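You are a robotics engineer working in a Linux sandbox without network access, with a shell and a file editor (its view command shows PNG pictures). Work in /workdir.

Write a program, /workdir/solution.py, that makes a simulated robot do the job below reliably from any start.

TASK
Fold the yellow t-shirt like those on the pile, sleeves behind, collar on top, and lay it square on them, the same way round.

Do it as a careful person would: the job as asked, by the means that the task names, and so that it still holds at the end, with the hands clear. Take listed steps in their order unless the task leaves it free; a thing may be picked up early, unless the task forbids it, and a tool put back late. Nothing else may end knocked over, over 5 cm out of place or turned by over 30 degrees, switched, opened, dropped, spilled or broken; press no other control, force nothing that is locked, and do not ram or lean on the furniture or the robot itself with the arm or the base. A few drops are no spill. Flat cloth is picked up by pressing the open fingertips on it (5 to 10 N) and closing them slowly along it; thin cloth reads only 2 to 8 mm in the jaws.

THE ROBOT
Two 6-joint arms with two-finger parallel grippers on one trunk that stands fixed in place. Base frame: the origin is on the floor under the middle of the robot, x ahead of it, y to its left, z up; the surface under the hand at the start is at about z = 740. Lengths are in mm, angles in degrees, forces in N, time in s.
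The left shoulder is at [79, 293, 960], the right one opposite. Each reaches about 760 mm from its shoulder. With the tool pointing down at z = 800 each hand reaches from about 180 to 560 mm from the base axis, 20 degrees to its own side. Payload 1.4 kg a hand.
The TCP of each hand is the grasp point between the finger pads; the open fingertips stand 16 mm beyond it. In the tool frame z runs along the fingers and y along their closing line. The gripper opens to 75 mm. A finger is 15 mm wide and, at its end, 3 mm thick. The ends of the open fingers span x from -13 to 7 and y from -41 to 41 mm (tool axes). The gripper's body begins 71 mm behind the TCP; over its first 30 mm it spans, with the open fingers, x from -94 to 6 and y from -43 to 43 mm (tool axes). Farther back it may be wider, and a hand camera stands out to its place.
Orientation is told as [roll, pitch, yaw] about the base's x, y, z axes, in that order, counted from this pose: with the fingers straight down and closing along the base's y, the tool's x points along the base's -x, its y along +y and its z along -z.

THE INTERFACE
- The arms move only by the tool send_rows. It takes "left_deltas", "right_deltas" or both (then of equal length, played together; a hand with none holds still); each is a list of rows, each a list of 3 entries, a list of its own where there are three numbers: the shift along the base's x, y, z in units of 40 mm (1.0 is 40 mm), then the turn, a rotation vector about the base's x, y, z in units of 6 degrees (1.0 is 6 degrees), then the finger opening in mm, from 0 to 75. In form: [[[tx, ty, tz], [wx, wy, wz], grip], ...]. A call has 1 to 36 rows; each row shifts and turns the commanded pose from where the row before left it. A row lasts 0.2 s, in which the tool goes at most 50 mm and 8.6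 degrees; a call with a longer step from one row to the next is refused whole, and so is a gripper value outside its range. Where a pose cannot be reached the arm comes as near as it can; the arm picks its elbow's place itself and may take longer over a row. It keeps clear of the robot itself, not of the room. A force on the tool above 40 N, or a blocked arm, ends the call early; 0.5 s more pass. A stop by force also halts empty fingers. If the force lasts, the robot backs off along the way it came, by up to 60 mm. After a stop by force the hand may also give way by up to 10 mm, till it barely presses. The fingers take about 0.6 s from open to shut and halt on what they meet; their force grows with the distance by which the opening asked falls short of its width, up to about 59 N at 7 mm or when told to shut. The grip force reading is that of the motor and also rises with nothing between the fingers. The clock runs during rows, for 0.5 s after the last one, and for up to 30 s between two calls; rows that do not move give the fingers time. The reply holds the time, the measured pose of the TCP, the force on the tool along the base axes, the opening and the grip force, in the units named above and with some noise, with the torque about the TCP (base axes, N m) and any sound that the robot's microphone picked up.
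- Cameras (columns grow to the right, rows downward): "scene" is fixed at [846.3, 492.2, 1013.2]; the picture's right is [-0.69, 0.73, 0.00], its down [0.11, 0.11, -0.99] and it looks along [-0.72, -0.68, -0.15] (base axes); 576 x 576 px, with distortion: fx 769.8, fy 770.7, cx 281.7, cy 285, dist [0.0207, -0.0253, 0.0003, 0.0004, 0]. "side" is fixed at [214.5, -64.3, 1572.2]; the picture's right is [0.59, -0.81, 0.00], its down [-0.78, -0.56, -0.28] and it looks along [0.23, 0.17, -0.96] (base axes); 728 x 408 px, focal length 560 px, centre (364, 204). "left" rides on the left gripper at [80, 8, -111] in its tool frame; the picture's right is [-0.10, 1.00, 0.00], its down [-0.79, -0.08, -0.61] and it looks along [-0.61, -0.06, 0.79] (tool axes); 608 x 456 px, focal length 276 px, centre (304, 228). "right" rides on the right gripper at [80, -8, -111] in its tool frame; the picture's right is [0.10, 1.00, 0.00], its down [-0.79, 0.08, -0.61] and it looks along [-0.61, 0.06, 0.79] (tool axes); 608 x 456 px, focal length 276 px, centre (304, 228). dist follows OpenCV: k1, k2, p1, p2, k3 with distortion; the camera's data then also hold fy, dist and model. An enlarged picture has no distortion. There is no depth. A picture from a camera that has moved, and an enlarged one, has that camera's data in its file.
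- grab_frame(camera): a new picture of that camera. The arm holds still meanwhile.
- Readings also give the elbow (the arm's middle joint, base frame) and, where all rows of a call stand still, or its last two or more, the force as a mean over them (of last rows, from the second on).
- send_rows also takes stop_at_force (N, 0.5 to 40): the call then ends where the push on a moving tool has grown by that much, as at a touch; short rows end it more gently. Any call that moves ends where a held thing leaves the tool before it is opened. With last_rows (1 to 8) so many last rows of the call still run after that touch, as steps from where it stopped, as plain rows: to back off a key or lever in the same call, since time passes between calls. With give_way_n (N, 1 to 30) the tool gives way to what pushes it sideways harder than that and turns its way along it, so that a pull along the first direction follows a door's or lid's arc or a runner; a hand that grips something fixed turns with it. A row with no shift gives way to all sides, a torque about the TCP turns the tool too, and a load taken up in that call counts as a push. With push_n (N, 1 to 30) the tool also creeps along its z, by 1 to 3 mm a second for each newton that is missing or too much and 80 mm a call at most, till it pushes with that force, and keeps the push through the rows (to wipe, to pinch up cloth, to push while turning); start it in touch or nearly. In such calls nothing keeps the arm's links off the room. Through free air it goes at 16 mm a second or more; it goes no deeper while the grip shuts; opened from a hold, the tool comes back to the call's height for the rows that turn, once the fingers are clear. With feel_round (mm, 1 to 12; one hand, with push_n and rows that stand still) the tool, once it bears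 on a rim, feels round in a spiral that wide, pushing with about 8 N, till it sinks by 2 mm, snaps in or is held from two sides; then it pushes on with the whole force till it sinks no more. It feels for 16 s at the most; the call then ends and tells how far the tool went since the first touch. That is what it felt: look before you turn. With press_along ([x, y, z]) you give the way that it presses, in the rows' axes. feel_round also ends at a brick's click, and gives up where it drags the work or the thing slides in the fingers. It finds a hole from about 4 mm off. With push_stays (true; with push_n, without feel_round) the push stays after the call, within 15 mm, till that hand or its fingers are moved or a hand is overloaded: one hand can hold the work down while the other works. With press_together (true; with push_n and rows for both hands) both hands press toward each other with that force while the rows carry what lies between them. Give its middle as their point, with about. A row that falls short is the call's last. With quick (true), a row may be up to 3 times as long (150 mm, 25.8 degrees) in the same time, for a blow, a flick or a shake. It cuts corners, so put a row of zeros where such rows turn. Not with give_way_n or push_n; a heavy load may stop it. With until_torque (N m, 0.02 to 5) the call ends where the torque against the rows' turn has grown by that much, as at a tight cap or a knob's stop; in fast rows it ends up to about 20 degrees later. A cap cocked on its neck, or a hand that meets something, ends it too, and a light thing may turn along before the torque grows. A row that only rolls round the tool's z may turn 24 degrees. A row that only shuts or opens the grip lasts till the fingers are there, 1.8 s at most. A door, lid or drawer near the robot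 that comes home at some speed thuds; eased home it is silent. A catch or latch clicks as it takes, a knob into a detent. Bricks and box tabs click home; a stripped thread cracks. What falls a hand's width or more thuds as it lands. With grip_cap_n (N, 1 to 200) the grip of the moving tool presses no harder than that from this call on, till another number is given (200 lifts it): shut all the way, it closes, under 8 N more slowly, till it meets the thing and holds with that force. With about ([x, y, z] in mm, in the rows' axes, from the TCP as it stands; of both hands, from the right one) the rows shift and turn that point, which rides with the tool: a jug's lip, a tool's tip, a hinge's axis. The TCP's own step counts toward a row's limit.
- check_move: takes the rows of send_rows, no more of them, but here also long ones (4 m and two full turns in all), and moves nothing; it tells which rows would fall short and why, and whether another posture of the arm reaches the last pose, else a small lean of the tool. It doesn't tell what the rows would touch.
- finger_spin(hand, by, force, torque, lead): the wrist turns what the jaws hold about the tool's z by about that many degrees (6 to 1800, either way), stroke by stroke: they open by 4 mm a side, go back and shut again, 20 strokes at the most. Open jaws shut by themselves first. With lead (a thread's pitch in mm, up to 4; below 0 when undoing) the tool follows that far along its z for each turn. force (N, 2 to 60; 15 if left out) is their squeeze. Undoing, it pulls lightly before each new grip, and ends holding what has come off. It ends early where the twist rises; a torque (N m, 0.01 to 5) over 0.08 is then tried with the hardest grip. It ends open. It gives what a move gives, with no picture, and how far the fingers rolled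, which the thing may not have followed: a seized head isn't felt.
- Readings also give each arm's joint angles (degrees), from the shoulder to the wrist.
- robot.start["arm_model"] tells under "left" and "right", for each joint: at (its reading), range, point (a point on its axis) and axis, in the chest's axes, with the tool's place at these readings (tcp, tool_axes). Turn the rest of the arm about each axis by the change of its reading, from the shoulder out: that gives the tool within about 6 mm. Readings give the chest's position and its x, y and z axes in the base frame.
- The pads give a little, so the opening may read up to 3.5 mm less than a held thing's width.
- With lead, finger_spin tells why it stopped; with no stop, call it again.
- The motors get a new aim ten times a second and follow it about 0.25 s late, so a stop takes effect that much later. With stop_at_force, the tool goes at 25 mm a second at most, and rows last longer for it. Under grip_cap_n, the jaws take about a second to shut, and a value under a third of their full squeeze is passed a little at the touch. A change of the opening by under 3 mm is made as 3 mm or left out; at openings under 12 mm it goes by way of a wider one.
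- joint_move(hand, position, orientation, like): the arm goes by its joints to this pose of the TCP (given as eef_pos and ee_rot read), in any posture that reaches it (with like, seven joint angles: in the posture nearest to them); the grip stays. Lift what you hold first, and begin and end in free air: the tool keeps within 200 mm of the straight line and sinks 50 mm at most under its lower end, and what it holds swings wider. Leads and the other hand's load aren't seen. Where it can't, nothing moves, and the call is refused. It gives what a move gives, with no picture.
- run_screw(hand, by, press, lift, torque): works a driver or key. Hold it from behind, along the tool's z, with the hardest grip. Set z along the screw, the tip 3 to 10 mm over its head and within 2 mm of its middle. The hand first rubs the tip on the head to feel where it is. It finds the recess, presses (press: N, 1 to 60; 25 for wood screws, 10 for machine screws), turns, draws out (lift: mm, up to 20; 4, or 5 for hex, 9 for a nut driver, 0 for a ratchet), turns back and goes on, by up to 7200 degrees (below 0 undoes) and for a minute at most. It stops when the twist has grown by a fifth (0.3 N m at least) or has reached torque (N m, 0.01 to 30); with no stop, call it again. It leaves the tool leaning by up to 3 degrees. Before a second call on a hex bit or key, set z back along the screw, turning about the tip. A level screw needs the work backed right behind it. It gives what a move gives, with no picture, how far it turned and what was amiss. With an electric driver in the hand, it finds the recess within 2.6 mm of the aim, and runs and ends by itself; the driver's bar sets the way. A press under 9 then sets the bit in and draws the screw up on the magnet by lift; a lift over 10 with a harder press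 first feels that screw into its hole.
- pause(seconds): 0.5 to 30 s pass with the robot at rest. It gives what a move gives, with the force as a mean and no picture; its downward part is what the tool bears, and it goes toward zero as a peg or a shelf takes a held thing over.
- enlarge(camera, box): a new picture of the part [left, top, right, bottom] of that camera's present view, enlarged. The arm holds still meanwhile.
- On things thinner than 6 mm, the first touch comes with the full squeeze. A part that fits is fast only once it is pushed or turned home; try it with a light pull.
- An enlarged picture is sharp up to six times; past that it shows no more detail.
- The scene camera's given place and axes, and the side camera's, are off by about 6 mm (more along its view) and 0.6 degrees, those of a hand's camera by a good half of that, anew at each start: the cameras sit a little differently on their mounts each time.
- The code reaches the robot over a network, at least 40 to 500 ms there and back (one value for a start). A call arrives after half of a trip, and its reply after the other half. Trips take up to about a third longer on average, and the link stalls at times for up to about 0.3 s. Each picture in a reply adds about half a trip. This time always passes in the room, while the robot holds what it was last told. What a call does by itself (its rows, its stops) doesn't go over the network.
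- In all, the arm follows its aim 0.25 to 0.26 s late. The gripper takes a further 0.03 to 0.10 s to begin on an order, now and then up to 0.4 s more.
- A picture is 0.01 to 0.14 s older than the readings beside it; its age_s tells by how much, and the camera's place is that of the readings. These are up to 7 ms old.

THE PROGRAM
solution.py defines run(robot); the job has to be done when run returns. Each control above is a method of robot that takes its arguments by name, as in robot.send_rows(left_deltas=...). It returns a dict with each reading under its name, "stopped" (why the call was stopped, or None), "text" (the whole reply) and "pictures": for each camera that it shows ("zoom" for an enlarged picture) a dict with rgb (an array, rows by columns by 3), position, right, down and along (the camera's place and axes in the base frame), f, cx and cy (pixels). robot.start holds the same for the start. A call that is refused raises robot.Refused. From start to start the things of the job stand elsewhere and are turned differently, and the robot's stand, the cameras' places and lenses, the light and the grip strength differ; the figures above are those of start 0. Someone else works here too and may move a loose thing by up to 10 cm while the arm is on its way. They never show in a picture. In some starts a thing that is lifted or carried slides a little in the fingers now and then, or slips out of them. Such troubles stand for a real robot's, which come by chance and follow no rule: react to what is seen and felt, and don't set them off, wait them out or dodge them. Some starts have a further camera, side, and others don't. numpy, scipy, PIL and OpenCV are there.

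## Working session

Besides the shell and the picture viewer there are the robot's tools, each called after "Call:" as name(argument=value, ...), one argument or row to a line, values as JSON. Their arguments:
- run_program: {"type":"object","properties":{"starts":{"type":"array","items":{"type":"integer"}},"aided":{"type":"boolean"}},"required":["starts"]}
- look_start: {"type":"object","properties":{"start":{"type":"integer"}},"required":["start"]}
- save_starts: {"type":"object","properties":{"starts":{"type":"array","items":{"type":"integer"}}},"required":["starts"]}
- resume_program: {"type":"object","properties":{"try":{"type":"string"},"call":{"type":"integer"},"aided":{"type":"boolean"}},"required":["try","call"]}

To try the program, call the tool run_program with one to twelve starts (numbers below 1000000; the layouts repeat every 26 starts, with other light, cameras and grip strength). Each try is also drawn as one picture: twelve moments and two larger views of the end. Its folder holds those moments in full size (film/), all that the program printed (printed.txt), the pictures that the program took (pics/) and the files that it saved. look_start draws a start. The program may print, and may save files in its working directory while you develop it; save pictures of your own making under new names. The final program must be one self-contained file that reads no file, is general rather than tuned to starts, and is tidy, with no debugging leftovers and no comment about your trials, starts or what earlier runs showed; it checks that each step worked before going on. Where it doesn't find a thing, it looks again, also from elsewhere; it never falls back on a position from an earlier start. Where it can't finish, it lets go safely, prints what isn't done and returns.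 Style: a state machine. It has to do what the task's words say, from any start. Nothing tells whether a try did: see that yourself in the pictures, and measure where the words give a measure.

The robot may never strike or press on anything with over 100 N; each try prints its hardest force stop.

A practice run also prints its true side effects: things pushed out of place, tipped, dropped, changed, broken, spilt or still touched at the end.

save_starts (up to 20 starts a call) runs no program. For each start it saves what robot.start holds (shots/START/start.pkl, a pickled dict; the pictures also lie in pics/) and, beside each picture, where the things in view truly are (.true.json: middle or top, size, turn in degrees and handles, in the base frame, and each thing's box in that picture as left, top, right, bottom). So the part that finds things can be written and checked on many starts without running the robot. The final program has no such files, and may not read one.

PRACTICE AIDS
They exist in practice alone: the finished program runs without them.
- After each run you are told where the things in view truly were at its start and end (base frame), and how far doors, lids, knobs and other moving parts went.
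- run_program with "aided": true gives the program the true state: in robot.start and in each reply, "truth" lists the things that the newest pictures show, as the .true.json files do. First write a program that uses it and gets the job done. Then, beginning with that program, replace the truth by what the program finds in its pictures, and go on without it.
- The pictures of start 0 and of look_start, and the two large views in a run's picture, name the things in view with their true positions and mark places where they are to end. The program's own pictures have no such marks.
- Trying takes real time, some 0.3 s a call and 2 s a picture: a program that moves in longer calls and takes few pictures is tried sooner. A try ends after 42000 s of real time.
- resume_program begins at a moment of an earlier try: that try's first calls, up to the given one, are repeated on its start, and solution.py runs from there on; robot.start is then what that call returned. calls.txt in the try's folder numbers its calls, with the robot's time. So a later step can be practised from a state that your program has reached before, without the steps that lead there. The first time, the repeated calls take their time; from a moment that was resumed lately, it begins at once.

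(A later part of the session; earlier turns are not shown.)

```bash
cd /workdir && cat src/b_vision.py
```

```text
# ---------------------------------------------------------------- seeing

CLOTH, PACKAGE = TABLE + 3, TABLE + 12          # heights of the flat shirt's outline and of the folded one's
# Half of a t-shirt's outline as (along from the hem, across from the middle): hem corner,
# armpit, lower and upper end of the sleeve, shoulder, collar. It is fitted to what is seen.
PATTERN = np.array([(0, 166.5), (262, 167), (246.5, 204.5), (341, 264), (405.5, 152), (441, 62)])
# The top edge from the middle outward, as (across, along from the collar's tips).
COLLAR_LINE = np.array([(0, -12), (25, -10), (38, -5), (51, 0), (62, -7), (152, -43)])
HAND_MASK = np.array([(304, 178), (326, 188), (345, 235), (404, 290), (412, 322), (492, 332), (500, 456),
                      (108, 456), (116, 332), (196, 322), (204, 290), (263, 235), (282, 188)])
ERROR_SPREAD = np.array([1.5, 1.5, 1.5, 3, 3, 3] + [0.4] * 3 + [3] * 3 + [6] * 3)


def yellowness(rgb):
    image = cv2.GaussianBlur(rgb, (0, 0), 0.8).astype(np.float32)
    return (np.minimum(image[..., 0], 1.25 * image[..., 1]) - image[..., 2]) / (image.max(2) + 25)


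def sample(image, pixels, outside=0.0):
    pixels = np.asarray(pixels, np.float32) - 0.5
    return cv2.remap(image, pixels[..., 0], pixels[..., 1], cv2.INTER_LINEAR, borderValue=outside)


class View:
    """A picture from a hand's camera, with its place corrected by the arm's calibration."""

    def __init__(self, rig, arm, picture):
        self.arm, self.q, self.rgb = arm, arm.q.copy(), picture["rgb"]
        self.focal, self.centre = picture["f"], np.array([picture["cx"], picture["cy"]])
        tcp, tool, _, _ = arm.chain(self.q)
        self.mount_place = tool.T @ (np.array(picture["position"]) - tcp)
        self.mount_axes = tool.T @ np.array([picture["right"], picture["down"], picture["along"]]).T
        self.yellow = yellowness(self.rgb)
        self.locate()
        self.clear = self.unhidden(rig.other(arm))

    def placed(self, errors):
        tcp, tool, _, _ = self.arm.true_chain(self.q, errors)
        return tcp + tool @ (self.mount_place + errors[9:12]), tool @ from_rotvec(errors[6:9]) @ self.mount_axes

    def locate(self):
        self.place, self.axes = self.placed(self.arm.errors)

    def project(self, points, placed=None):
        place, axes = placed or (self.place, self.axes)
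        local = (points - place) @ axes
        return self.centre + self.focal * local[..., :2] / np.maximum(local[..., 2:], 1.0)

    def rays(self, pixels):
        flat = (np.asarray(pixels, float) - self.centre) / self.focal
        return np.concatenate([flat, np.ones_like(flat[..., :1])], -1) @ self.axes.T

    def shows(self, points):
        """For a grid of points: where the picture shows cloth, and where it shows something else."""
        pixels = self.project(points)
        seen = (sample(self.clear, pixels) > 0.99) & ((points - self.place) @ self.axes[:, 2] > 30)
        yellow = sample(self.yellow, pixels) > 0.3
        return seen & yellow, seen & ~yellow

    def unhidden(self, other):
        """1 where neither the camera's own shut hand nor the other arm is in the way."""
        clear = np.ones(self.yellow.shape, np.uint8)
        cv2.fillPoly(clear, [HAND_MASK], 0)
        tcp, tool, joints, _ = other.true_chain(other.q)
        body = tcp + tool @ (-44, 0, -85)
        limbs = [(tcp + tool @ TIP, body, 14, 66), (body, joints[4], 66, 50), (joints[4], joints[3], 50, 50),
                 (body, tcp + tool @ (85, 0, -111), 22, 28), (joints[3], joints[2], 48, 52)]
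        rays = self.rays(np.stack(np.meshgrid(np.arange(2, clear.shape[1], 4), np.arange(2, clear.shape[0], 4)), -1))
        rays /= np.linalg.norm(rays, axis=-1, keepdims=True)
        free = np.ones(rays.shape[:2], bool)
        for start, end, first, last in limbs:
            for t in np.linspace(0, 1, 9):
                offset = start + t * (end - start) - self.place
                free &= offset @ offset - np.maximum(rays @ offset, 0) ** 2 > (first + t * (last - first)) ** 2
        return clear * cv2.resize(free.astype(np.float32), clear.shape[::-1], interpolation=cv2.INTER_NEAREST)

    def edges(self, points, normals, reach):
        """Where the cloth ends near the points, along their outward normals.

        Gives the indices of the points with a clear edge, the edges' pixels and their normals."""
        pixels = self.project(points)
        along = self.project(points + np.cross(UP, normals)) - pixels
        along /= np.linalg.norm(along, axis=1)[:, None] + 1e-9
        across = np.c_[-along[:, 1], along[:, 0]]
        scale = ((self.project(points + normals) - pixels) * across).sum(1)
        across *= np.sign(scale)[:, None]
        width = np.clip(np.abs(scale) * reach, 2, 60)
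        steps = np.arange(-int(width.max()) - 3, int(width.max()) + 3.1, 0.5)
        lines = pixels[:, None] + across[:, None] * steps[None, :, None]
        yellow, clear = sample(self.yellow, lines), sample(self.clear, lines)
        drop = (yellow[:, :-12] - yellow[:, 12:]) * (np.minimum(clear[:, :-12], clear[:, 12:]) > 0.99)
        drop *= np.abs(steps[6:-6]) <= width[:, None]
        best = drop.argmax(1)
        found = np.flatnonzero((drop.max(1) > 0.22) & ((points - self.place) @ self.axes[:, 2] > 30))
        offsets = []
        for i in found:
            ramp = yellow[i, best[i]:best[i] + 13]
            middle = (ramp[0] + ramp[-1]) / 2
            k = np.argmax(ramp < middle)
            offsets.append(steps[best[i] + k - 1] + 0.5 * (ramp[k - 1] - middle) / (ramp[k - 1] - ramp[k]))
        return found, pixels[found] + across[found] * np.array(offsets)[:, None], across[found]


class Plan:
    """The views merged into one picture of a level plane, seen from above."""
    CELL, X0, Y0, SHAPE = 2.5, 80.0, -820.0, (340, 580)

    def __init__(self, views, z=CLOTH):
        rows, columns = np.indices(self.SHAPE)
        self.points = np.stack([self.X0 + rows * self.CELL, self.Y0 + columns * self.CELL, np.full(self.SHAPE, z)], -1)
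        total, cloth = np.zeros(self.SHAPE), np.zeros(self.SHAPE)
        for view in views:
            pixels, offset = view.project(self.points), self.points - view.place
            weight = sample(view.clear, pixels) * (offset @ view.axes[:, 2] > 30)
            weight = weight * (offset[..., 2] ** 2 / (offset ** 2).sum(-1)) ** 2
            total += weight
            cloth += weight * np.clip((sample(view.yellow, pixels) - 0.2) / 0.2, 0, 1)
        self.seen = total > 0.01
        self.cloth = cloth / np.maximum(total, 1e-6) * self.seen


def outline(pattern):
    """The closed outline of a shirt, in its own (u, v)."""
    return np.r_[pattern, pattern[::-1] * (1, -1)]


def outline_samples(pattern):
    """Points along the shirt's straight edges and their outward normals, in (u, v)."""
    def edges(corners):
        return list(zip(corners, np.roll(corners, -1, 0)))
    points, normals = [], []
    for (a, b), (nominal_a, nominal_b) in zip(edges(outline(pattern)), edges(outline(PATTERN))):
        length = np.linalg.norm(nominal_b - nominal_a)
        if min(nominal_a[0], nominal_b[0]) < PATTERN[-1, 0]:
            t = np.arange(7, length - 6, 7) / length
            points.append(a + t[:, None] * (b - a))
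            normals.append(np.tile((b - a)[::-1] * (-1, 1) / np.linalg.norm(b - a), (len(t), 1)))
    return np.concatenate(points), np.concatenate(normals)


def match_pattern(plan):
    """The frame in which a flat shirt best covers the cloth seen, and how well (1 is exact)."""
    signed = cv2.resize(((2 * plan.cloth - 1) * plan.seen).astype(np.float32), None, fx=0.5, fy=0.5,
                        interpolation=cv2.INTER_AREA)
    cell, half, best = 2 * plan.CELL, 80, (-np.inf, None)
    for angle in range(-180, 180, 4):
        corners = Frame(0, 0, angle).point(*(outline(PATTERN) - (220, 0)).T)
        body = np.zeros((2 * half + 1, 2 * half + 1), np.uint8)
        cv2.fillPoly(body, [np.round(corners[:, 1::-1] / cell + half).astype(np.int32)], 1)
        kernel = 2.0 * body - cv2.dilate(body, np.ones((13, 13), np.uint8))
        score = cv2.filter2D(signed, -1, kernel.astype(np.float32), borderType=cv2.BORDER_CONSTANT)
        row, column = np.unravel_index(score.argmax(), score.shape)
        if score[row, column] / np.abs(kernel).sum() > best[0]:
            middle = np.array([plan.X0 + row * cell, plan.Y0 + column * cell]) - 220 * heading(angle)[:2]
            best = score[row, column] / np.abs(kernel).sum(), Frame(*middle, angle)
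    return best[1], best[0]


def fit_shirt(views, frame, pattern, calibrate):
    """Fit the flat shirt's frame to the views; with calibrate, also its pattern and the arms' errors.

    Gives the frame, the pattern and the share of the outline that was found where it should be."""
    arms = list(dict.fromkeys(view.arm for view in views)) if calibrate else []
    state = np.r_[frame.origin[:2], frame.angle, np.zeros(11 * calibrate), *[arm.errors for arm in arms]]
    spread = np.r_[np.full(11 * calibrate, 1.5), np.tile(ERROR_SPREAD, len(arms))]

    def unpack(state):
        shape = PATTERN + np.r_[0, state[3:14]].reshape(-1, 2) if calibrate else pattern
        errors = {arm: state[14 + 15 * k:29 + 15 * k] for k, arm in enumerate(arms)}
        return Frame(*state[:3]), shape, errors

    def misses(state, matches):
        frame, shape, errors = unpack(state)
        points = frame.point(*outline_samples(shape)[0].T, CLOTH)
        parts = [((view.project(points[found], view.placed(errors[view.arm]) if calibrate else None) - pixels)
                  * across).sum(1) for view, (found, pixels, across) in zip(views, matches)]
        return np.concatenate(parts)

    for reach in (50, 35, 20, 10, 6) if calibrate else (25, 12, 6):
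        frame, shape, _ = unpack(state)
        points, normals = outline_samples(shape)
        matches = [view.edges(frame.point(*points.T, CLOTH), frame.point(*normals.T, 0) - frame.origin, reach)
                   for view in views]
        if sum(len(found) for found, _, _ in matches) < 20:
            return frame, shape, 0.0
        for _ in range(2):
            miss = misses(state, matches)
            jacobian = np.array([(misses(state + 0.01 * unit, matches) - miss) / 0.01 for unit in np.eye(len(state))]).T
            weight = 0.25 / (1 + (miss / (0.25 * reach)) ** 2)
            prior = np.r_[0.01, 0.01, 0.25, spread ** -2.0]
            state = state - np.linalg.solve(jacobian.T @ (jacobian * weight[:, None]) + np.diag(prior),
                                            jacobian.T @ (weight * miss) + prior * np.r_[0, 0, 0, state[3:]])
        for arm, errors in unpack(state)[2].items():
            arm.errors = errors
        for view in views:
            view.locate()
    frame, shape, _ = unpack(state)
    agreeing = np.concatenate([found for found, _, _ in matches])[np.abs(misses(state, matches)) < 3]
    return frame, shape, len(set(agreeing.tolist())) / len(points)


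class Patch:
    """The footprint of a piece of cloth in a frame: what no view shows to be bare."""
    CELL = 2.0

    def __init__(self, views, frame, inside, z=CLOTH, span=((-100, 540), (-320, 320))):
        self.frame = frame
        self.us, self.vs = (np.arange(low, high + 1, self.CELL) for low, high in span)
        self.points = frame.point(*np.meshgrid(self.us, self.vs, indexing="ij"), z)
        cloth, bare = np.any([view.shows(self.points) for view in views], 0)
        solid = cv2.morphologyEx((cloth & ~bare).astype(np.uint8), cv2.MORPH_OPEN, np.ones((3, 3), np.uint8))
        seed = (inside[1] - self.vs[0]) / self.CELL, (inside[0] - self.us[0]) / self.CELL
        contours = [c for c in cv2.findContours(solid, cv2.RETR_EXTERNAL, cv2.CHAIN_APPROX_NONE)[0]
                    if cv2.contourArea(c) > 1500]
        if not contours:
            raise Trouble("the shirt is not where it should be")
        contour = max(contours, key=lambda c: cv2.pointPolygonTest(c, seed, True))
        self.mask = cv2.drawContours(np.zeros_like(solid), [contour], 0, 1, -1).astype(bool)

    def missing(self, view):
        """The share of the footprint's rim that a later view finds bare."""
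        depth = self.CELL * cv2.distanceTransform(self.mask.astype(np.uint8), cv2.DIST_L2, 3)
        cloth, bare = (part[(depth > 12) & (depth < 26)].sum() for part in view.shows(self.points))
        return bare / max(cloth + bare, 1)

    def sides(self, first, last):
        """Rows of u, right edge and left edge, for u from first to last."""
        rows = np.flatnonzero((self.us >= first) & (self.us <= last) & self.mask.any(1))
        mask = self.mask[rows]
        return np.c_[self.us[rows], self.vs[mask.argmax(1)] - 1, self.vs[::-1][mask[:, ::-1].argmax(1)] + 1]

    def ends(self, first, last):
        """Rows of v, near edge and far edge, for v from first to last."""
        columns = np.flatnonzero((self.vs >= first) & (self.vs <= last) & self.mask.any(0))
        mask = self.mask[:, columns]
        return np.c_[self.vs[columns], self.us[mask.argmax(0)] - 1, self.us[::-1][mask[::-1].argmax(0)] + 1]

    def box(self):
        """The middle of the smallest rectangle round the footprint, and the heading of one of its sides."""
        rows, columns = np.nonzero(self.mask)
        middle, _, angle = cv2.minAreaRect(np.float32(np.c_[self.us[rows], self.vs[columns]]))
        return self.frame.point(*middle), self.frame.angle + angle

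    def collar(self):
        """The far end taken as a collar: u of its tips, v of its middle, and its likeness.

        The likeness is by how much a collar fits the end better than a straight edge does."""
        def misfit(v, end):
            line = np.polyfit(v, end, 1)
            return np.abs(end - np.polyval(line, v)).mean(), line[1]
        far = np.median(self.ends(-np.inf, np.inf)[:, 2])
        middle = np.median(self.sides(far - 90, far - 40)[:, 1:].mean(1))
        fits = []
        for centre in middle + np.arange(-25, 26):
            v, _, end = self.ends(centre - 74, centre + 74).T
            if len(v) > 60:
                miss, tips = misfit(v - centre, end - np.interp(np.abs(v - centre), *COLLAR_LINE.T))
                fits.append((miss, tips, centre, misfit(v - centre, end)[0] - miss))
        return min(fits)[1:] if fits else (far, middle, -np.inf)


class Folded:
    """A shirt folded to an oblong. Its frame is at the middle of the near end and heads for the far one."""

    def __init__(self, views, middle, angle, z, half_length=200):
        span = (-half_length, half_length), (-220, 220)
        for _ in range(2):
            patch = Patch(views, Frame(*middle[:2], angle), (0, 0), z, span)
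            near, far = np.median(patch.ends(-np.inf, np.inf)[:, 1:], 0)
            if far - near < 110:
                raise Trouble("the shirt does not look folded")
            u, right, left = patch.sides(near + 20, far - 35).T
            slope, offset = np.polyfit(u, (right + left) / 2, 1)
            v, end, _ = patch.ends(offset + slope * near - 60, offset + slope * near + 60).T
            share = 150.0 ** 2 / (150.0 ** 2 + (far - near) ** 2)       # a short oblong also goes by its end
            middle = patch.frame.point((near + far) / 2, offset + slope * (near + far) / 2)
            angle += np.degrees(np.arctan((1 - share) * slope - share * np.polyfit(v, end, 1)[0]))
        self.frame = Frame(*(middle + (np.median(end) - (near + far) / 2) * heading(angle))[:2], wrap(angle))
        self.patch = Patch(views, self.frame, (100, 0), z, ((-60, 2 * half_length), span[1]))
        self.length, self.neck, self.likeness = self.patch.collar()
        self.width = float(np.median(left - right))

    def middle(self):
        return self.frame.point(self.length / 2, 0)


def sight_print(view, near):
    """The direction in which a view shows the round blue print of a shirt's front near a point, or None."""
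    def grown(cells):
        return cv2.dilate(disc, np.ones((2 * cells + 1,) * 2, np.uint8))
    steps = np.arange(-150, 151, 1.5)
    points = Frame(*near[:2], 0).point(*np.meshgrid(steps, steps, indexing="ij"), near[2])
    rgb, clear, yellow = (sample(image, view.project(points)) for image in (np.float32(view.rgb), view.clear, view.yellow))
    blue = (clear > 0.99) & (rgb[..., 2] - rgb[..., 0] > 0.1 * (rgb.max(2) + 25))
    for contour in cv2.findContours(blue.astype(np.uint8), cv2.RETR_EXTERNAL, cv2.CHAIN_APPROX_NONE)[0]:
        disc = cv2.drawContours(np.zeros(blue.shape, np.uint8), [cv2.convexHull(contour)], 0, 1, -1)
        if 800 < disc.sum() < 4000 and (clear[grown(4) > disc] > 0.99).mean() > 0.97 \
                and (yellow[grown(9) > grown(5)] > 0.3).mean() > 0.7:
            ray = points[disc > 0].mean(0) - view.place
            return ray / np.linalg.norm(ray)
    return None


def find_print(views, near):
    """Where the print near a point is; None unless two views show all of it."""
    sights = [(view.place, sight_print(view, near)) for view in views]
    sights = [(place, np.eye(3) - np.outer(ray, ray)) for place, ray in sights if ray is not None]
    if len(sights) < 2:
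        return None
    return np.linalg.solve(sum(across for _, across in sights), sum(across @ place for place, across in sights))


def find_pile(views):
    """About where the pile is, from the cloth round its print; None if no view shows it."""
    plan = Plan(views, TABLE + 55)
    radius = np.hypot(*(np.indices((61, 61)) - 30)) * plan.CELL
    ring, disc = (np.float32(part) / part.sum() for part in ((radius > 42) & (radius < 72), radius < 26))
    score = np.minimum(cv2.filter2D(np.float32(plan.cloth), -1, ring),
                       cv2.filter2D(np.float32(plan.seen * (1 - plan.cloth)), -1, disc))
    return plan.points[np.unravel_index(score.argmax(), score.shape)] if score.max() > 0.72 else None


def measure_folded(views, near, z, expected=None):
    """The folded shirt near a point. Its collar tells its heading; one that is expected is favoured."""
    middle, angle = Patch(views, Frame(*near[:2], 0), (0, 0), z, ((-200, 200),) * 2).box()
    turns = [Folded(views, middle, angle + quarter, z) for quarter in (0, 90, 180, 270)]
    doubts = [0 if expected is None else abs(wrap(folded.frame.angle - expected)) / 30 for folded in turns]
    return turns[np.argmax([folded.likeness + (folded.length - folded.width) / 30 for folded in turns] - np.array(doubts))]
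```

```bash
cd /workdir && cat src/c_skills.py
```

```text
# ---------------------------------------------------------------- looking

def shoot(rig, arm):
    return View(rig, arm, rig.robot.grab_frame(camera=arm.name)["pictures"][arm.name])


def look(rig, *stations):
    views = []
    for station in stations:
        rig.travel(station)
        views += [shoot(rig, arm) for arm in station]
    return views


def mirrored(rig, tip, yaw=0.0, pitch=0.0, middle=0.0):
    """A pose for the left hand and its mirror image for the right, fingers shut."""
    return {arm: Pose((tip[0], middle + arm.side * tip[1], tip[2]), attitude(0, pitch, arm.side * yaw), 0)
            for arm in rig.arms}


def vantage(arm, target, yaw, distance):
    """A pose whose camera has the target in the part of its picture that the fingers leave free."""
    across = heading(bearing(target - arm.points[0]) + 90)
    for lean in sorted(range(-20, 55, 5), key=abs):
        axes = turn(across, -lean) @ attitude(0, 0, yaw)
        camera = target - distance * (turn(axes[:, 1], -20) @ axes[:, 2])
        pose = Pose(camera - axes @ CAMERA, axes, 0)
        if arm.solve(pose, arm.zero, margin=6) is not None:
            return pose
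    raise Trouble(f"the {arm.name} camera cannot be brought over {np.round(target)}")


def look_across(rig, middle):
    """Views of cloth in front of the robot, by both hands from its two sides."""
    x, y = np.clip(middle[:2], (340, -60), (445, 60))
    return look(rig, *[mirrored(rig, (x + step, 115, 935), -90, -18, y) for step in (-35, 35)])


def look_round(rig, arm, middle):
    """Views of a folded shirt by one hand, from above its two sides."""
    out = bearing(middle - arm.points[0])
    first = 1 if wrap(bearing(-arm.goal.axes[:, 0]) - out) > 0 else -1
    stations = [{arm: vantage(arm, middle + step * heading(out), out + 80 * side, 330)}
                for side, step in ((first, -35), (first, 35), (-first, 35), (-first, -35))]
    other = rig.other(arm)
    if np.linalg.norm(other.goal.tip - rig.rest(other).tip) > 20:
        rig.travel({other: rig.rest(other), **stations[0]})
    return look(rig, *stations)


def confirm(rig, arm, folded):
    """From just above the shirt, make sure that it still lies where it was measured. Gives the view."""
    view = shoot(rig, arm)
    if folded.patch.missing(view) > 0.15:
        raise Trouble("the shirt is no longer where it was")
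    return view


# ---------------------------------------------------------------- handling cloth

FRONT = 204.0                                   # a low camera nearer than this meets the robot's mount
HOLDS = np.array([(45, 125), (45, -125), (365, 135), (365, -135)])      # places to press on a flat shirt
HEM_CORNER, SLEEVE_END = (4, 171), (301, 239)   # where a flat shirt's side is pinched
BOTH_PLIES = 1.25                               # the jaws' least opening on a shirt's front and back together
HEM_ROLLS = (25, 45)                            # the hand rolls the hem over, from the pinch to laying it down
JAWS, BEFORE, UNDER = 50, 22, 23                # scooping up an edge: the opening, and the finger's way outside and under it
# The hand's way over the pile, as (distance short of the place, height above the pile, lean of the tool).
ONTO_PILE = ((207, 25, 35), (137, 55, 25), (100, 88, 18), (62, 120, 12), (34, 88, 12), (11, 53, 14), (-6, 22, 18))


def touch(rig, poses, force):
    """Set the fingertips down on the poses from above and press with the force."""
    rig.go({arm: pose.but(22 * UP) for arm, pose in poses.items()})
    rig.settle(poses)
    rig.follow({arm: [pose.but(height * UP) for height in (18, 13, 9, 5, 2)]
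                + [pose.but(press=share * force) for share in (0.2, 0.5, 0.8, 1)] for arm, pose in poses.items()})
    for _ in range(4):
        rise = {arm: arm.pose().tip[2] - arm.goal.tip[2] for arm in poses}
        off = [arm for arm in poses if abs(rise[arm]) > 1.5]
        if not off:
            return
        rig.follow({arm: [arm.goal.but(rise[arm] * UP)] for arm in off})


def press_along(rig, paths, force):
    """From above the paths' beginnings: press on the cloth, move it along them and lift off."""
    touch(rig, {arm: path[0] for arm, path in paths.items()}, force)
    rig.follow({arm: [pose.but((arm.goal.tip[2] - path[0].tip[2]) * UP, press=force) for pose in path[1:]]
                for arm, path in paths.items()})
    rig.carry({arm: [arm.goal.but(height * UP, press=0) for height in (0, 8, 25, 55)] for arm in paths})


def hold_pairs(start, end):
    """Pairs of holds for sliding a flat shirt, those first that pull the cloth rather than push it."""
    grid = np.stack(np.meshgrid(np.arange(10, 440, 20.0), np.arange(-250, 251, 20.0)), -1).reshape(-1, 2)
    cloth = grid[[cv2.pointPolygonTest(np.float32(outline(PATTERN)), point, False) > 0 for point in grid.tolist()]]
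    drag = start.local(end.point(*cloth.T)) - cloth
    drag /= np.linalg.norm(drag, axis=1)[:, None] + 1e-6
    centre = cloth.mean(0)
    load = np.r_[drag.mean(0), ((cloth - centre) * drag[:, ::-1]).mean(0) @ (1, -1)]

    def pushing(pair):
        a, b = pair - centre
        forces = np.linalg.lstsq([[1, 0, 1, 0], [0, 1, 0, 1], [-a[1], a[0], -b[1], b[0]]], load, rcond=None)[0]
        apart = (a - b) / np.linalg.norm(a - b)
        return min(sum(1.3 * np.linalg.norm(force) - force @ arm / np.linalg.norm(arm)
                       for force, arm in ((forces[:2] + t * apart, a), (forces[2:] - t * apart, b)))
                   for t in np.linspace(-0.5, 1, 16))
    return sorted(HOLDS[[(0, 1), (2, 3), (2, 1), (0, 3), (2, 0), (1, 3)]], key=pushing)


def slide(rig, start, end, pairs):
    """Slide the shirt from one frame to another, each hand pressing on it, with the first pair in reach."""
    count = int(np.linalg.norm(start.point(*HOLDS.T) - end.point(*HOLDS.T), axis=1).max() / 12) + 2
    frames = [Frame(*(start.origin + t * (end.origin - start.origin))[:2], start.angle + t * wrap(end.angle - start.angle))
              for t in np.r_[0, ease(count)]]

    def path(arm, hold, other, yaw, lean):
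        taut = 3 * (hold - other) / np.linalg.norm(hold - other)
        tips = [frame.point(*(hold + taut * min(1, k / 3)), CLOTH) for k, frame in enumerate(frames)]
        if hold[0] < PATTERN[1, 0]:
            axes = [attitude(0, -lean, -arm.side * yaw)] * len(tips)
        else:
            axes = arm.leans([tip + 60 * UP for tip in tips], bearing(tips[-1] - arm.points[0]))
        return [Pose(tip, tool, 0) for tip, tool in zip(tips, axes)]

    for left, right in pairs:
        for posture in ((80, 30), (80, 40), (0, -8), (45, 0)):
            try:
                paths = {rig.left: path(rig.left, left, right, *posture), rig.right: path(rig.right, right, left, *posture)}
            except Trouble:
                continue
            above = {arm: poses[0].but(60 * UP) for arm, poses in paths.items()}
            if rig.allows({arm: [above[arm]] + [pose.but(-5 * UP, press=4) for pose in poses] + [poses[-1].but(50 * UP)]
                           for arm, poses in paths.items()}) and rig.tries(above):
                press_along(rig, paths, 4)
                return
    raise Trouble("the hands do not reach the shirt")


def shove(rig, arm, package, end, spin):
    """Move a folded shirt's middle to the end and turn it, under the two open fingertips."""
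    start = package.middle()
    first, last = (bearing(point - arm.points[0]) for point in (start, end))
    count = int(max(abs(spin) / 6, np.linalg.norm(end - start) / 12)) + 2
    turned, shares = spin + np.clip(spin, -4.5, 4.5), np.r_[0, ease(count)]      # the cloth follows a little late
    yaws = ((first + last - turned) / 2 if abs(spin) > 30 else last - turned) + shares * turned
    tips = [np.r_[(start + t * (end - start))[:2], TABLE + 8] for t in shares]
    path = [Pose(tip, tool, 75) for tip, tool in zip(tips, arm.leans(tips, yaws))]
    rig.travel({arm: path[0].but(85 * UP, grip=0)})
    confirm(rig, arm, package)
    rig.follow({arm: [arm.goal.but(grip=75)]})
    press_along(rig, {arm: path}, 3)


def closing_line(pose, toward):
    """The direction along the jaws' closing line that points most nearly the given way."""
    return pose.axes[:, 1] * np.sign(pose.axes[:, 1] @ toward)


def astride(arm, edge, inward):
    """Open jaws across a flat edge: one finger bears on the table just outside it, the other on the cloth."""
    opening = 33
    tip = edge + heading(inward) * opening / 2
    axes = arm.leans([tip - 8 * UP, tip + 30 * UP] * 2, wrap(2 * (inward - 90)) / 2, -6)[1]
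    return Pose(tip, turn(heading(inward + 90), -2.5) @ axes, opening)


def pinch(rig, grips):
    """Pinch up cloth, for {arm: (pose, inward)}: the inner finger stays and the outer one closes on it."""
    for _ in range(3):
        touch(rig, {arm: pose for arm, (pose, _) in grips.items()}, 6)
        rig.follow({arm: [arm.goal.but(t * pose.grip / 2 * closing_line(pose, heading(inward)), grip=(1 - t) * pose.grip)
                          for t in np.arange(1, 9) / 8] for arm, (pose, inward) in grips.items()})
        grips = {arm: (pose.but((-3 if arm.holds() else 9) * heading(inward)), inward)
                 for arm, (pose, inward) in grips.items() if arm.gap < BOTH_PLIES}
        if not grips:
            return
        rig.follow({arm: [arm.goal.but(height * UP, grip=pose.grip, press=0) for height in (3, 6, 15, 22)]
                    for arm, (pose, _) in grips.items()})
    raise Trouble("the fingers do not get hold of the cloth")


def letting_go(pose, toward, wipe):
    """Open the jaws in a direction, wipe the pinched curl flat that way, and draw the hand back."""
    line = closing_line(pose, toward)
    path = [pose.but(k / 2 * line * (1, 1, 0) + abs(k / 2 * line[2]) * UP, grip=k, press=0) for k in (12, 18, 24)]
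    level = line * (1, 1, 0) / np.linalg.norm(line[:2])
    path += [path[-1].but(t * wipe * level) for t in (0.2, 0.4, 0.6, 0.8, 1.0)]
    return path + [path[-1].but(k * (0.6 * UP - 0.5 * pose.axes[:, 2])) for k in (10, 28, 50)]


def carry_over(rig, paths, toward, wipes):
    """Carry pinched cloth along the paths and let go. If a hand loses it, the other lays it back."""
    try:
        rig.follow(paths)
    except Trouble:
        holding = [arm for arm in paths if arm.holds()]
        if holding:
            reached = min(np.argmin([np.linalg.norm(pose.tip - arm.goal.tip) for pose in paths[arm]]) for arm in holding)
            rig.follow({arm: [pose.but(8 * UP) for pose in path[reached::-1]] for arm, path in paths.items()})
            rig.carry({arm: letting_go(arm.goal, -toward, 20) for arm in paths})
        raise
    rig.carry({arm: letting_go(arm.goal, toward, wipes[arm]) for arm in paths})


def take_side(rig, arm, frame, side, edge, pattern):
    """Pinch the shirt's side at edge, a (u, distance from the middle). Gives the frame as this hand finds it.

    With a pattern, the shirt is flat here and the hand's camera checks its place from close by."""
    point, other = frame.point(edge[0], side * edge[1], CLOTH), rig.other(arm)
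    aside = {} if other.holds() else {other: Pose((400, other.side * 330, 900), attitude(), 0)}
    slants = frame.angle - side * np.array([59, 52, 44, 34, 24])
    for inward in slants:
        pose = astride(arm, point, inward)
        if (pose.tip + pose.axes @ CAMERA)[0] > FRONT or inward == slants[-1]:
            rig.travel({arm: pose.but(55 * UP, grip=0), **aside})
            if rig.allows({arm: [pose, pose.but(-5 * UP - 6 * frame.u, press=6)]}):
                break
    shift = np.zeros(3)
    if pattern is not None:
        found, _, share = fit_shirt([shoot(rig, arm)], frame, pattern, False)
        if share > 0.08:
            shift = found.point(edge[0], side * edge[1], CLOTH) - point
        elif not other.holds():
            raise Trouble("the shirt is no longer where it was")
    pinch(rig, {arm: (pose.but(shift), inward)})
    return Frame(*(frame.origin + shift)[:2], frame.angle)


def flap_path(arm, frame, side, line, yaw, rolls, height, haste):
    """The arc on which a hand lays the cloth that it holds over a line, given as a distance from the middle.

    With haste above 1 the hand turns to its last yaw early, which keeps it farther from the other hand."""
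    u, v = frame.local(arm.goal.tip) * (1, side)
    flap, shares = max(v - line, 15), ease(16)
    along, up = np.cos(np.pi * shares), np.sin(np.pi * shares)
    across = v + flap * (along - 1 - 0.15 * up) + 22 * shares        # with slack for the round of the fold
    heights = arm.goal.tip[2] + (0.8 * flap + 8) * up + height * shares
    tips = [frame.point(u, side * offset, z) for offset, z in zip(across, heights)]
    first = bearing(turn(frame.u, -side * rolls[0]) @ arm.goal.axes[:, 1]) - 90
    axes = arm.leans(tips, first + np.minimum(haste * shares, 1) * wrap(frame.angle - side * yaw - first))
    return arm.within_reach([Pose(tip, turn(frame.u, side * np.interp(t, (0, 1), rolls)) @ tool, 0)
                             for t, tip, tool in zip(shares, tips, axes)])


def fold_side(rig, frame, side, hem, sleeve, lines, layer, pattern=None):
    """Fold one side in, by its hem, its sleeve or both; lines are the fold's distances from the middle there."""
    across, beside = (rig.right, rig.left) if side > 0 else (rig.left, rig.right)
    flaps = {}
    if hem is not None:
        found = take_side(rig, across, frame, side, hem, pattern)
        rig.go({across: across.goal.but(3 * UP, press=0, axes=turn(frame.u, side * HEM_ROLLS[0]) @ across.goal.axes)})
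        if not across.holds():
            raise Trouble("the hem has slipped from the fingers")
        flaps[across] = found, side, lines[0], 10, HEM_ROLLS, 5
    if sleeve is not None:
        found = take_side(rig, beside, frame, side, sleeve, pattern)
        flaps[beside] = found, side, lines[1], 30, (0, 0), 16 + 8 * layer
    for haste in (1, 1.6, 2.6):
        paths = {arm: flap_path(arm, *flap, haste) for arm, flap in flaps.items()}
        if rig.allows({arm: [pose.but((arm is across) * 8 * frame.u) for pose in path] for arm, path in paths.items()}):
            break
    carry_over(rig, paths, -side * frame.v, {across: 0, beside: 38})
    rig.carry(rig.route({arm: arm.goal.but(arm.side * 70 * frame.v + 20 * UP) for arm in paths}))


def collar_path(arm, strip, length, sideways, lean, roll):
    """The way of a hand that holds a shoulder: up, over and down at a slant, so that the strip rolls over itself."""
    frame, path = strip.frame, []
    first, v = frame.local(arm.goal.tip)
    last = Pose(0, turn(frame.v, -roll) @ attitude(0, -lean, frame.angle - arm.side * 80), 0)
    foot = strip.length - 2 * length + 22 - roll - lean        # where the falling leg would meet the table
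    half = (first - foot) / 2
    for t in ease(22):
        u = first + t * (foot + 26 - first)
        height = np.hypot(half, 60) - np.hypot(u - foot - half, 60)
        tip = frame.point(u, v + arm.side * min(8 * t, 2) + t * sideways, arm.goal.tip[2] + height)
        path.append(Pose(tip, arm.goal.toward(last, t).axes, 0))
    return arm.within_reach(path)


def fold_collar(rig, strip, length, offset):
    """Take the strip by its shoulders and lay them on the hem, at an offset to the side, so that it ends as long as asked."""
    frame, grips, wipe = strip.frame, {}, 25
    _, right, left = np.median(strip.patch.sides(strip.length - 65, strip.length - 35), 0)
    for arm, v in ((rig.left, left - 12), (rig.right, right + 12)):
        edge = frame.point(np.median(strip.patch.ends(v - 7, v + 7)[:, 2]), v, CLOTH)
        inward = frame.angle - arm.side * 135
        grips[arm] = astride(arm, edge - 5 * heading(inward), inward), inward
    rig.travel({arm: pose.but(45 * UP, grip=0) for arm, (pose, _) in grips.items()})
    for arm in rig.arms:
        confirm(rig, arm, strip)
    rig.follow({arm: [arm.goal.but(grip=pose.grip)] for arm, (pose, _) in grips.items()})
    pinch(rig, grips)
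    lean, roll = 27, 8
    for _ in range(6):
        paths = {arm: collar_path(arm, strip, length, offset - (left + right) / 2, lean, roll) for arm in rig.arms}
        wholes = {arm: path + letting_go(path[-1], -frame.u, wipe) for arm, path in paths.items()}
        hindrance = rig.hindrance({arm: [pose.but(-3 * arm.side * frame.v) for pose in path] for arm, path in wholes.items()})
        if not hindrance:
            break
        lean, roll = (lean + 4, roll) if "other arm" in hindrance else (lean, roll - 4)
    carry_over(rig, paths, -frame.u, dict.fromkeys(rig.arms, wipe))


def leaning(arm, frame, tip, pitch, lean):
    """A pose at the tip that leans across the frame toward the other arm, and how much of that lean is out of reach."""
    for lack in range(0, 61, 3):
        pose = Pose(tip, turn(frame.u, arm.side * (lack - lean)) @ attitude(0, -pitch, frame.angle), 0)
        if arm.solve(pose, arm.zero, margin=6) is not None:
            break
    return pose, lack


def lower_finger(pose):
    return pose.tip - pose.grip / 2 * closing_line(pose, UP)


def skim(rig, arm, way, length):
    """From a touch of the table, move the lower fingertip along it, so lightly that it does not stick."""
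    start = lower_finger(arm.pose())
    rig.follow({arm: [arm.goal.but((arm.pose().tip[2] + 1 - arm.goal.tip[2]) * UP, press=0)]})
    for done, aim in zip((0, 0.3, 0.55, 1, 1), (0.3, 0.55, 1, 1, 1)):
        moved = lower_finger(arm.pose()) - start
        stuck = moved @ way < done * length - 6
        if done == 1 and not stuck:
            break
        rise = 2.5 if stuck else np.clip(1 - moved[2], -4, 0)
        rig.go({arm: arm.goal.but((aim - done) * length * way + rise * UP)}, speed=5)


def scoop(rig, arm, pose, way):
    """Slip the lower finger under the edge of a folded shirt and shut the jaws on it."""
    touch(rig, {arm: pose}, 2)
    if arm.pose().tip[2] > pose.tip[2] + 12:
        raise Trouble("the finger does not get down beside the shirt")
    skim(rig, arm, way, BEFORE + UNDER)
    rig.follow({arm: [arm.goal.but(2 * t * UP, grip=(1 - t) * JAWS) for t in np.arange(1, 7) / 6]})


def has_all_layers(rig, arm, frame, along, edge):
    """Whether a hand has lifted the whole edge of a folded shirt: it is thick in the jaws, or the table under it is bare."""
    if not 3 < arm.gap < 6.5:
        return arm.gap > 3
    view = shoot(rig, arm)
    under = frame.point(*np.meshgrid(along + np.arange(-10, 31, 5), edge - arm.side * np.arange(8, 21, 4)), CLOTH)
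    return (sample(view.yellow, view.project(under)) > 0.3).mean() < 0.5


def put_back(rig, arm, pose, way):
    """Lay a scooped edge down again, open the jaws upward and draw the lower finger out."""
    rig.go({arm: pose.but(-10 * UP)}, speed=10)
    rig.follow({arm: [arm.goal.but(k / 2 * closing_line(pose, UP), grip=k) for k in (14, 22, 30)]})
    rig.carry(rig.route({arm: arm.goal.but(15 * UP - 45 * way)}, speed=10))


def smooth_out(rig, arm, outward):
    """Open the jaws outward and stroke the edge that they held flat."""
    line = closing_line(arm.goal, outward) * (1, 1, 0)
    path = [arm.goal.but(k / 2 * line, grip=k) for k in (14, 22, 30)]
    path += [path[-1].but(t * (45 * outward - 5 * UP)) for t in np.arange(1, 7) / 6]
    rig.carry({arm: path + [path[-1].but(k * (UP + 0.4 * outward)) for k in (8, 20, 38, 60)]})


def draw_onto(rig, arm, package, pile, top):
    """Take the folded shirt by the side next to the pile, draw it up over the pile and lay it down.

    The shirt always trails at a slant: hanging, it would fall open, and flat, it would drag the pile along."""
    def stations(u, v, pitch):
        u += (pile.length - package.length) / 2
        return [leaning(arm, pile.frame, pile.frame.point(u, v - side * short, top + height), pitch, lean)
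                for short, height, lean in ONTO_PILE]

    def near_edge(patch):
        return np.median(patch.sides(along - 15, along + 15)[:, 2 if side > 0 else 1])
    side, frame, along = arm.side, package.frame, 0.47 * package.length
    edge, way = near_edge(package.patch), -side * frame.v
    room = abs(pile.frame.local(frame.point(along, edge))[1]) - pile.width / 2 - BEFORE
    lean = min(58, np.degrees(np.arctan2(room, top - TABLE + 25)))
    for pitch in range(0, 41, 5):
        pose, lack = leaning(arm, frame, frame.point(along, edge, TABLE + 20), pitch, lean)
        if lack < 4 and max(lack for _, lack in stations(along + 8, side * 60, pitch)) < 10:
            break
    pose = Pose(frame.point(along, edge + side * BEFORE, TABLE + 2) + JAWS / 2 * closing_line(pose, UP), pose.axes, JAWS)
    rig.travel({arm: pose.but(70 * UP, grip=0)})
    if not abs(near_edge(Patch([confirm(rig, arm, package)], frame, (along, 0), PACKAGE)) - edge) < 20:
        raise Trouble("the shirt is no longer where it was")
    scoop(rig, arm, pose, way)
    shut, (u, v) = arm.goal, frame.local(arm.pose().tip)
    rig.carry(rig.route({arm: leaning(arm, frame, frame.point(u, v + side * 10, TABLE + 58), pitch, 48)[0]}, speed=10))
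    if not has_all_layers(rig, arm, frame, along, edge):
        put_back(rig, arm, shut, way)
        raise Trouble("the jaws do not hold all layers of the shirt")
    rig.carry(rig.route(*[{arm: pose} for pose, _ in stations(u, v, pitch)], speed=16))
    smooth_out(rig, arm, side * pile.frame.v)
```

```bash
cd /workdir && cat src/d_job.py
```

```text
# ---------------------------------------------------------------- the job

TWIRL_REACH = 440.0                             # an upright hand turns freely within this radius
STAGE = 355.0                                   # the folded shirt waits this far beside the pile
FLAT_HEM, STRIP_HEM = 287.0, 242.0              # how far ahead the hem lies for folding the sides and the collar
MOST_VISITS, MOST_TROUBLES = 12, 3              # of one state


class Job:
    """The state machine. Each state looks or acts and returns the next one; None ends the job."""

    def __init__(self, robot):
        self.rig = Rig(robot)
        self.visits, self.troubles = Counter(), Counter()
        self.frame = self.pattern = None        # the shirt while it lies open
        self.pile = self.top = self.arm = None  # the pile, its height and the arm next to it
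        self.sides = []                         # the sides that are still to be folded in
        self.strip = self.package = None        # the shirt with its sides in, and fully folded
        self.middle = self.angle = None         # where the folded shirt is expected
        self.views = []
        self.undone = "the shirt is not folded"

    def run(self):
        state = self.find_shirt
        while state is not None:
            name = state.__name__
            self.visits[name] += 1
            try:
                if self.visits[name] > MOST_VISITS:
                    raise Trouble("it does not get better")
                state = state()
            except Exception as trouble:       # also a refused call, or a measure with nothing to go on
                print(f"Trouble in {name}: {trouble}")
                self.troubles[name] += 1
                self.rig.withdraw()
                state = self.second_look(state) if self.troubles[name] < MOST_TROUBLES else None
        print(f"Not done: {self.undone}." if self.undone else "The shirt lies folded on the pile.")

    def second_look(self, state):
        """The state to go on with after trouble: the one that looks at what the troubled one works on."""
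        return {self.centre_shirt: self.check_flat, self.fold_side: self.check_side, self.draw_in: self.check_strip,
                self.fold_collar: self.check_strip, self.line_up: self.check_package,
                self.lay_on: self.check_package}.get(state, state)

    def find_shirt(self):
        """Find the open shirt, and calibrate the arms and their cameras on its outline."""
        rig, wider = self.rig, 35 * self.troubles["find_shirt"]
        self.views = look(rig, *[mirrored(rig, (x, y + wider, z), yaw, pitch) for x, y, z, yaw, pitch in (
            (330, 165, 975, 0, 0), (400, 210, 955, -75, 0), (500, 170, 915, -30, -10),
            (330, 150, 885, 30, 0), (270, 150, 865, 0, 0))])
        frame, likeness = match_pattern(Plan(self.views))
        if likeness < 0.55:
            raise Trouble("no open shirt is in sight")
        self.frame, self.pattern, share = fit_shirt(self.views, frame, PATTERN, True)
        for arm in rig.arms:
            arm.goal = arm.pose().but(grip=0)
        if share < 0.6:
            raise Trouble("the shirt's outline does not show")
        return self.find_pile if self.pile is None else self.centre_shirt

    def find_pile(self):
        """Find the pile in the views so far, or else by looking outward on both sides."""
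        near = None if self.troubles["find_pile"] else find_pile(self.views)
        if near is None:
            self.views = look(self.rig, *[
                {arm: vantage(arm, np.array([x, arm.side * y, TABLE + 60]), arm.side * yaw, 330) for arm in self.rig.arms}
                for x, y, yaw in ((450, 400, 0), (400, 580, 45), (560, 560, 45))])
            near = find_pile(self.views)
        if near is None:
            raise Trouble("no pile is in sight")
        self.arm = self.rig.left if near[1] > 0 else self.rig.right
        self.measure_pile(near)
        self.sides = [self.arm.side, -self.arm.side]
        self.rig.travel({self.arm: self.rig.rest(self.arm)})
        return self.centre_shirt

    def measure_pile(self, near):
        views = look_round(self.rig, self.arm, np.r_[near[:2], TABLE + 62])
        mark = find_print(views, np.r_[near[:2], TABLE + 62])
        if mark is None:
            raise Trouble("the top of the pile does not show")
        pile = measure_folded(views, mark, mark[2] - 5)
        if pile.likeness < 0:
            raise Trouble("the collar on the pile does not show")
        self.pile, self.top = pile, mark[2]

    def room(self, frame):
        """How much farther than needed the pile is from a flat shirt and from the fingers that pinch it."""
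        pile, flip = self.pile, (1, self.arm.side)

        def distance(points):
            offset = pile.frame.local(frame.point(*(points * flip).T)) - (pile.length / 2 - 8, 0)
            return np.linalg.norm(np.maximum(np.abs(offset) - (pile.length / 2, pile.width / 2), 0), axis=1).min()
        return min(distance(np.array([HEM_CORNER, SLEEVE_END])) - 30, distance(outline_samples(self.pattern)[0]) - 8)

    def centre_shirt(self):
        """Slide the shirt to where both hands reach its sides, with its sleeve clear of the pile."""
        away = -self.arm.side
        places = [Frame(FLAT_HEM, away * y, away * angle) for y, angle in ((8, 0), (16, 0), (18, 2), (20, 4), (22, 6))]
        wanted = next((frame for frame in places if self.room(frame) > 6), places[-1])
        along, across = np.abs(wanted.local(self.frame.origin))
        there = along < 15 and across < 22 and abs(wrap(self.frame.angle - wanted.angle)) < 4.5
        if there and self.room(self.frame) > min(self.room(wanted) - 10, 0) or self.visits["centre_shirt"] > 3:
            return self.fold_side
        slide(self.rig, self.frame, wanted, hold_pairs(self.frame, wanted))
        self.frame = wanted
        return self.check_flat

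    def check_flat(self):
        views = look_across(self.rig, self.frame.point(220, 0))
        self.frame, _, share = fit_shirt(views, match_pattern(Plan(views))[0], self.pattern, False)
        return self.centre_shirt if share > 0.5 else self.find_shirt

    def fold_lines(self, side):
        """The fold's distances from the middle at the hem and at the sleeve, for the width of the pile.

        The hem is made a little narrower, so that the shoulders will cover it."""
        half = np.full(2, self.pile.width / 2)
        if side != self.arm.side:
            patch = Patch(self.views, self.frame, (200, 0))
            folded = [np.median(np.abs(patch.sides(*zone)[:, 1 if side > 0 else 2])) for zone in ((15, 90), (290, 370))]
            half -= 0.5 * np.clip(folded - half, -20, 20)
        return half + (0, 15 if side == self.arm.side else 17)

    def fold_side(self):
        side = self.sides[0]
        fold_side(self.rig, self.frame, side, HEM_CORNER, SLEEVE_END, self.fold_lines(side), 2 - len(self.sides), self.pattern)
        return self.check_side

    def check_side(self):
        """Look at the side in hand: fold it again if it is flat, tuck in what sticks out, or go on."""
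        side, layer = self.sides[0], 2 - len(self.sides)
        self.views = look_across(self.rig, self.frame.point(220, 0))
        frame, _, share = fit_shirt(self.views, self.frame, self.pattern, False)
        if share > 0.3:
            self.frame = frame
        elif layer == 0:
            return self.find_shirt
        u, right, left = Patch(self.views, self.frame, (200, 0)).sides(8, 420).T
        out = left if side > 0 else -right
        if out[u < 60].max(initial=0) > PATTERN[0, 1] - 12 and out.max() > PATTERN[3, 1] - 25:
            return self.fold_side
        loose = []
        for zone in (u < 150, u > 200):
            farthest = out[zone].max(initial=0)
            places = u[zone & (out > farthest - 8)]
            loose.append((places[len(places) // 4], farthest + 3) if farthest > self.pile.width / 2 + 32 else None)
        if any(loose) and self.visits["tuck", side] < 2:
            self.visits["tuck", side] += 1
            fold_side(self.rig, self.frame, side, *loose, self.fold_lines(side), 1)
            return self.check_side
        self.sides.pop(0)
        if self.sides:
            return self.fold_side
        self.strip = Folded(self.views, self.frame.point(220, 0), self.frame.angle, CLOTH, 300)
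        return self.draw_in

    def draw_in(self):
        """Draw the strip nearer, so that the hands reach its shoulders."""
        frame = self.strip.frame
        hem, collar = frame.origin[1], frame.point(self.strip.length, 0)[1]
        if abs(collar) < 22 and abs(frame.angle) < 3.5:
            wanted, holds = Frame(STRIP_HEM, np.clip(hem, -15, 15), frame.angle), [(60, 60), (60, -60)]
        else:
            wanted, holds = Frame(STRIP_HEM, 0, 0), [(320, 0), (60, 0)][::1 if collar > 0 else -1]
        slide(self.rig, frame, wanted, [np.array(holds)])
        self.frame = wanted
        return self.check_strip

    def check_strip(self):
        self.views = look_across(self.rig, self.frame.point(220, 0))
        self.strip = Folded(self.views, self.frame.point(220, 0), self.frame.angle, CLOTH, 300)
        if self.strip.length < 1.5 * self.pile.length:
            self.middle, self.angle = self.frame.point(self.pile.length / 2 - 15, 0), self.frame.angle + 180
            return self.check_package
        self.frame = self.strip.frame
        return self.fold_collar

    def fold_collar(self):
        fold_collar(self.rig, self.strip, self.pile.length + 3, 4 * self.arm.side)
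        self.middle, self.angle = self.frame.point(self.pile.length / 2 - 15, 0), self.frame.angle + 180
        return self.check_package

    def check_package(self):
        """Measure the folded shirt; if it is still a strip, go back to that."""
        middle = np.r_[self.middle[:2], PACKAGE + 12]
        self.package = measure_folded(look_round(self.rig, self.arm, middle), middle, PACKAGE, self.angle)
        if self.package.length > 1.5 * self.pile.length:
            return self.check_strip
        self.middle, self.angle = self.package.middle(), self.package.frame.angle
        self.undone = "the folded shirt is not on the pile"
        return self.line_up

    def stage(self):
        """The place beside the pile from which the folded shirt is drawn onto it."""
        place = self.pile.frame.point(self.pile.length / 2, -self.arm.side * STAGE)
        too_far = np.clip(np.linalg.norm((place - self.arm.points[0])[:2]) - 520, 0, 50)
        return place + (max(305 - place[0], 0) - too_far) * self.pile.frame.u

    def line_up(self):
        """Turn the folded shirt the same way round as the pile and bring it beside it."""
        arm, place = self.arm, self.stage()
        spin = wrap(self.pile.frame.angle - self.angle)
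        along, across = np.abs(self.pile.frame.local(place) - self.pile.frame.local(self.middle))
        patience = 1 + 0.5 * max(self.visits["line_up"] - 3, 0)
        if abs(spin) < 9 * patience and along < 25 * patience and across < 28 * patience:
            return self.check_pile
        if abs(spin) > 30:
            offset = (place - arm.points[0]) * (1, 1, 0)
            place = place - offset * max(1 - TWIRL_REACH / np.linalg.norm(offset), 0)
            swing = bearing(offset) - bearing(self.middle - arm.points[0])
            spin = swing + wrap(spin - swing)
        shove(self.rig, arm, self.package, place, spin)
        self.middle, self.angle = place, self.pile.frame.angle
        return self.check_package

    def check_pile(self):
        """Make sure that the pile is still where it was."""
        before = self.pile
        self.measure_pile(before.middle())
        moved = np.linalg.norm(self.pile.middle() - before.middle()) > 12 or abs(self.pile.frame.angle - before.frame.angle) > 5
        return self.check_package if moved else self.lay_on

    def lay_on(self):
        draw_onto(self.rig, self.arm, self.package, self.pile, self.top)
        self.undone = "the folded shirt does not lie square on the pile"
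        return self.inspect

    def inspect(self):
        """Compare the outline of pile and shirt with that of the pile, and push the shirt square if need be."""
        pile, middle = self.pile, np.r_[self.pile.middle()[:2], self.top + 22]
        views = look_round(self.rig, self.arm, middle)
        patch = Patch(views, pile.frame, (110, 0), self.top + 8, ((-120, 340), (-220, 220)))
        right, left = np.median(patch.sides(20, pile.length - 45)[:, 1:], 0) * (-1, 1) - pile.width / 2
        near, far = -np.median(patch.ends(-60, 60)[:, 1]), patch.collar()[0] - pile.length
        self.overhang = np.array([near, far, right, left])
        if self.overhang.max() < 25:
            self.undone = None
        return self.finish

    def finish(self):
        self.rig.travel({arm: self.rig.rest(arm) for arm in self.rig.arms})


def run(robot):
    Job(robot).run()
```

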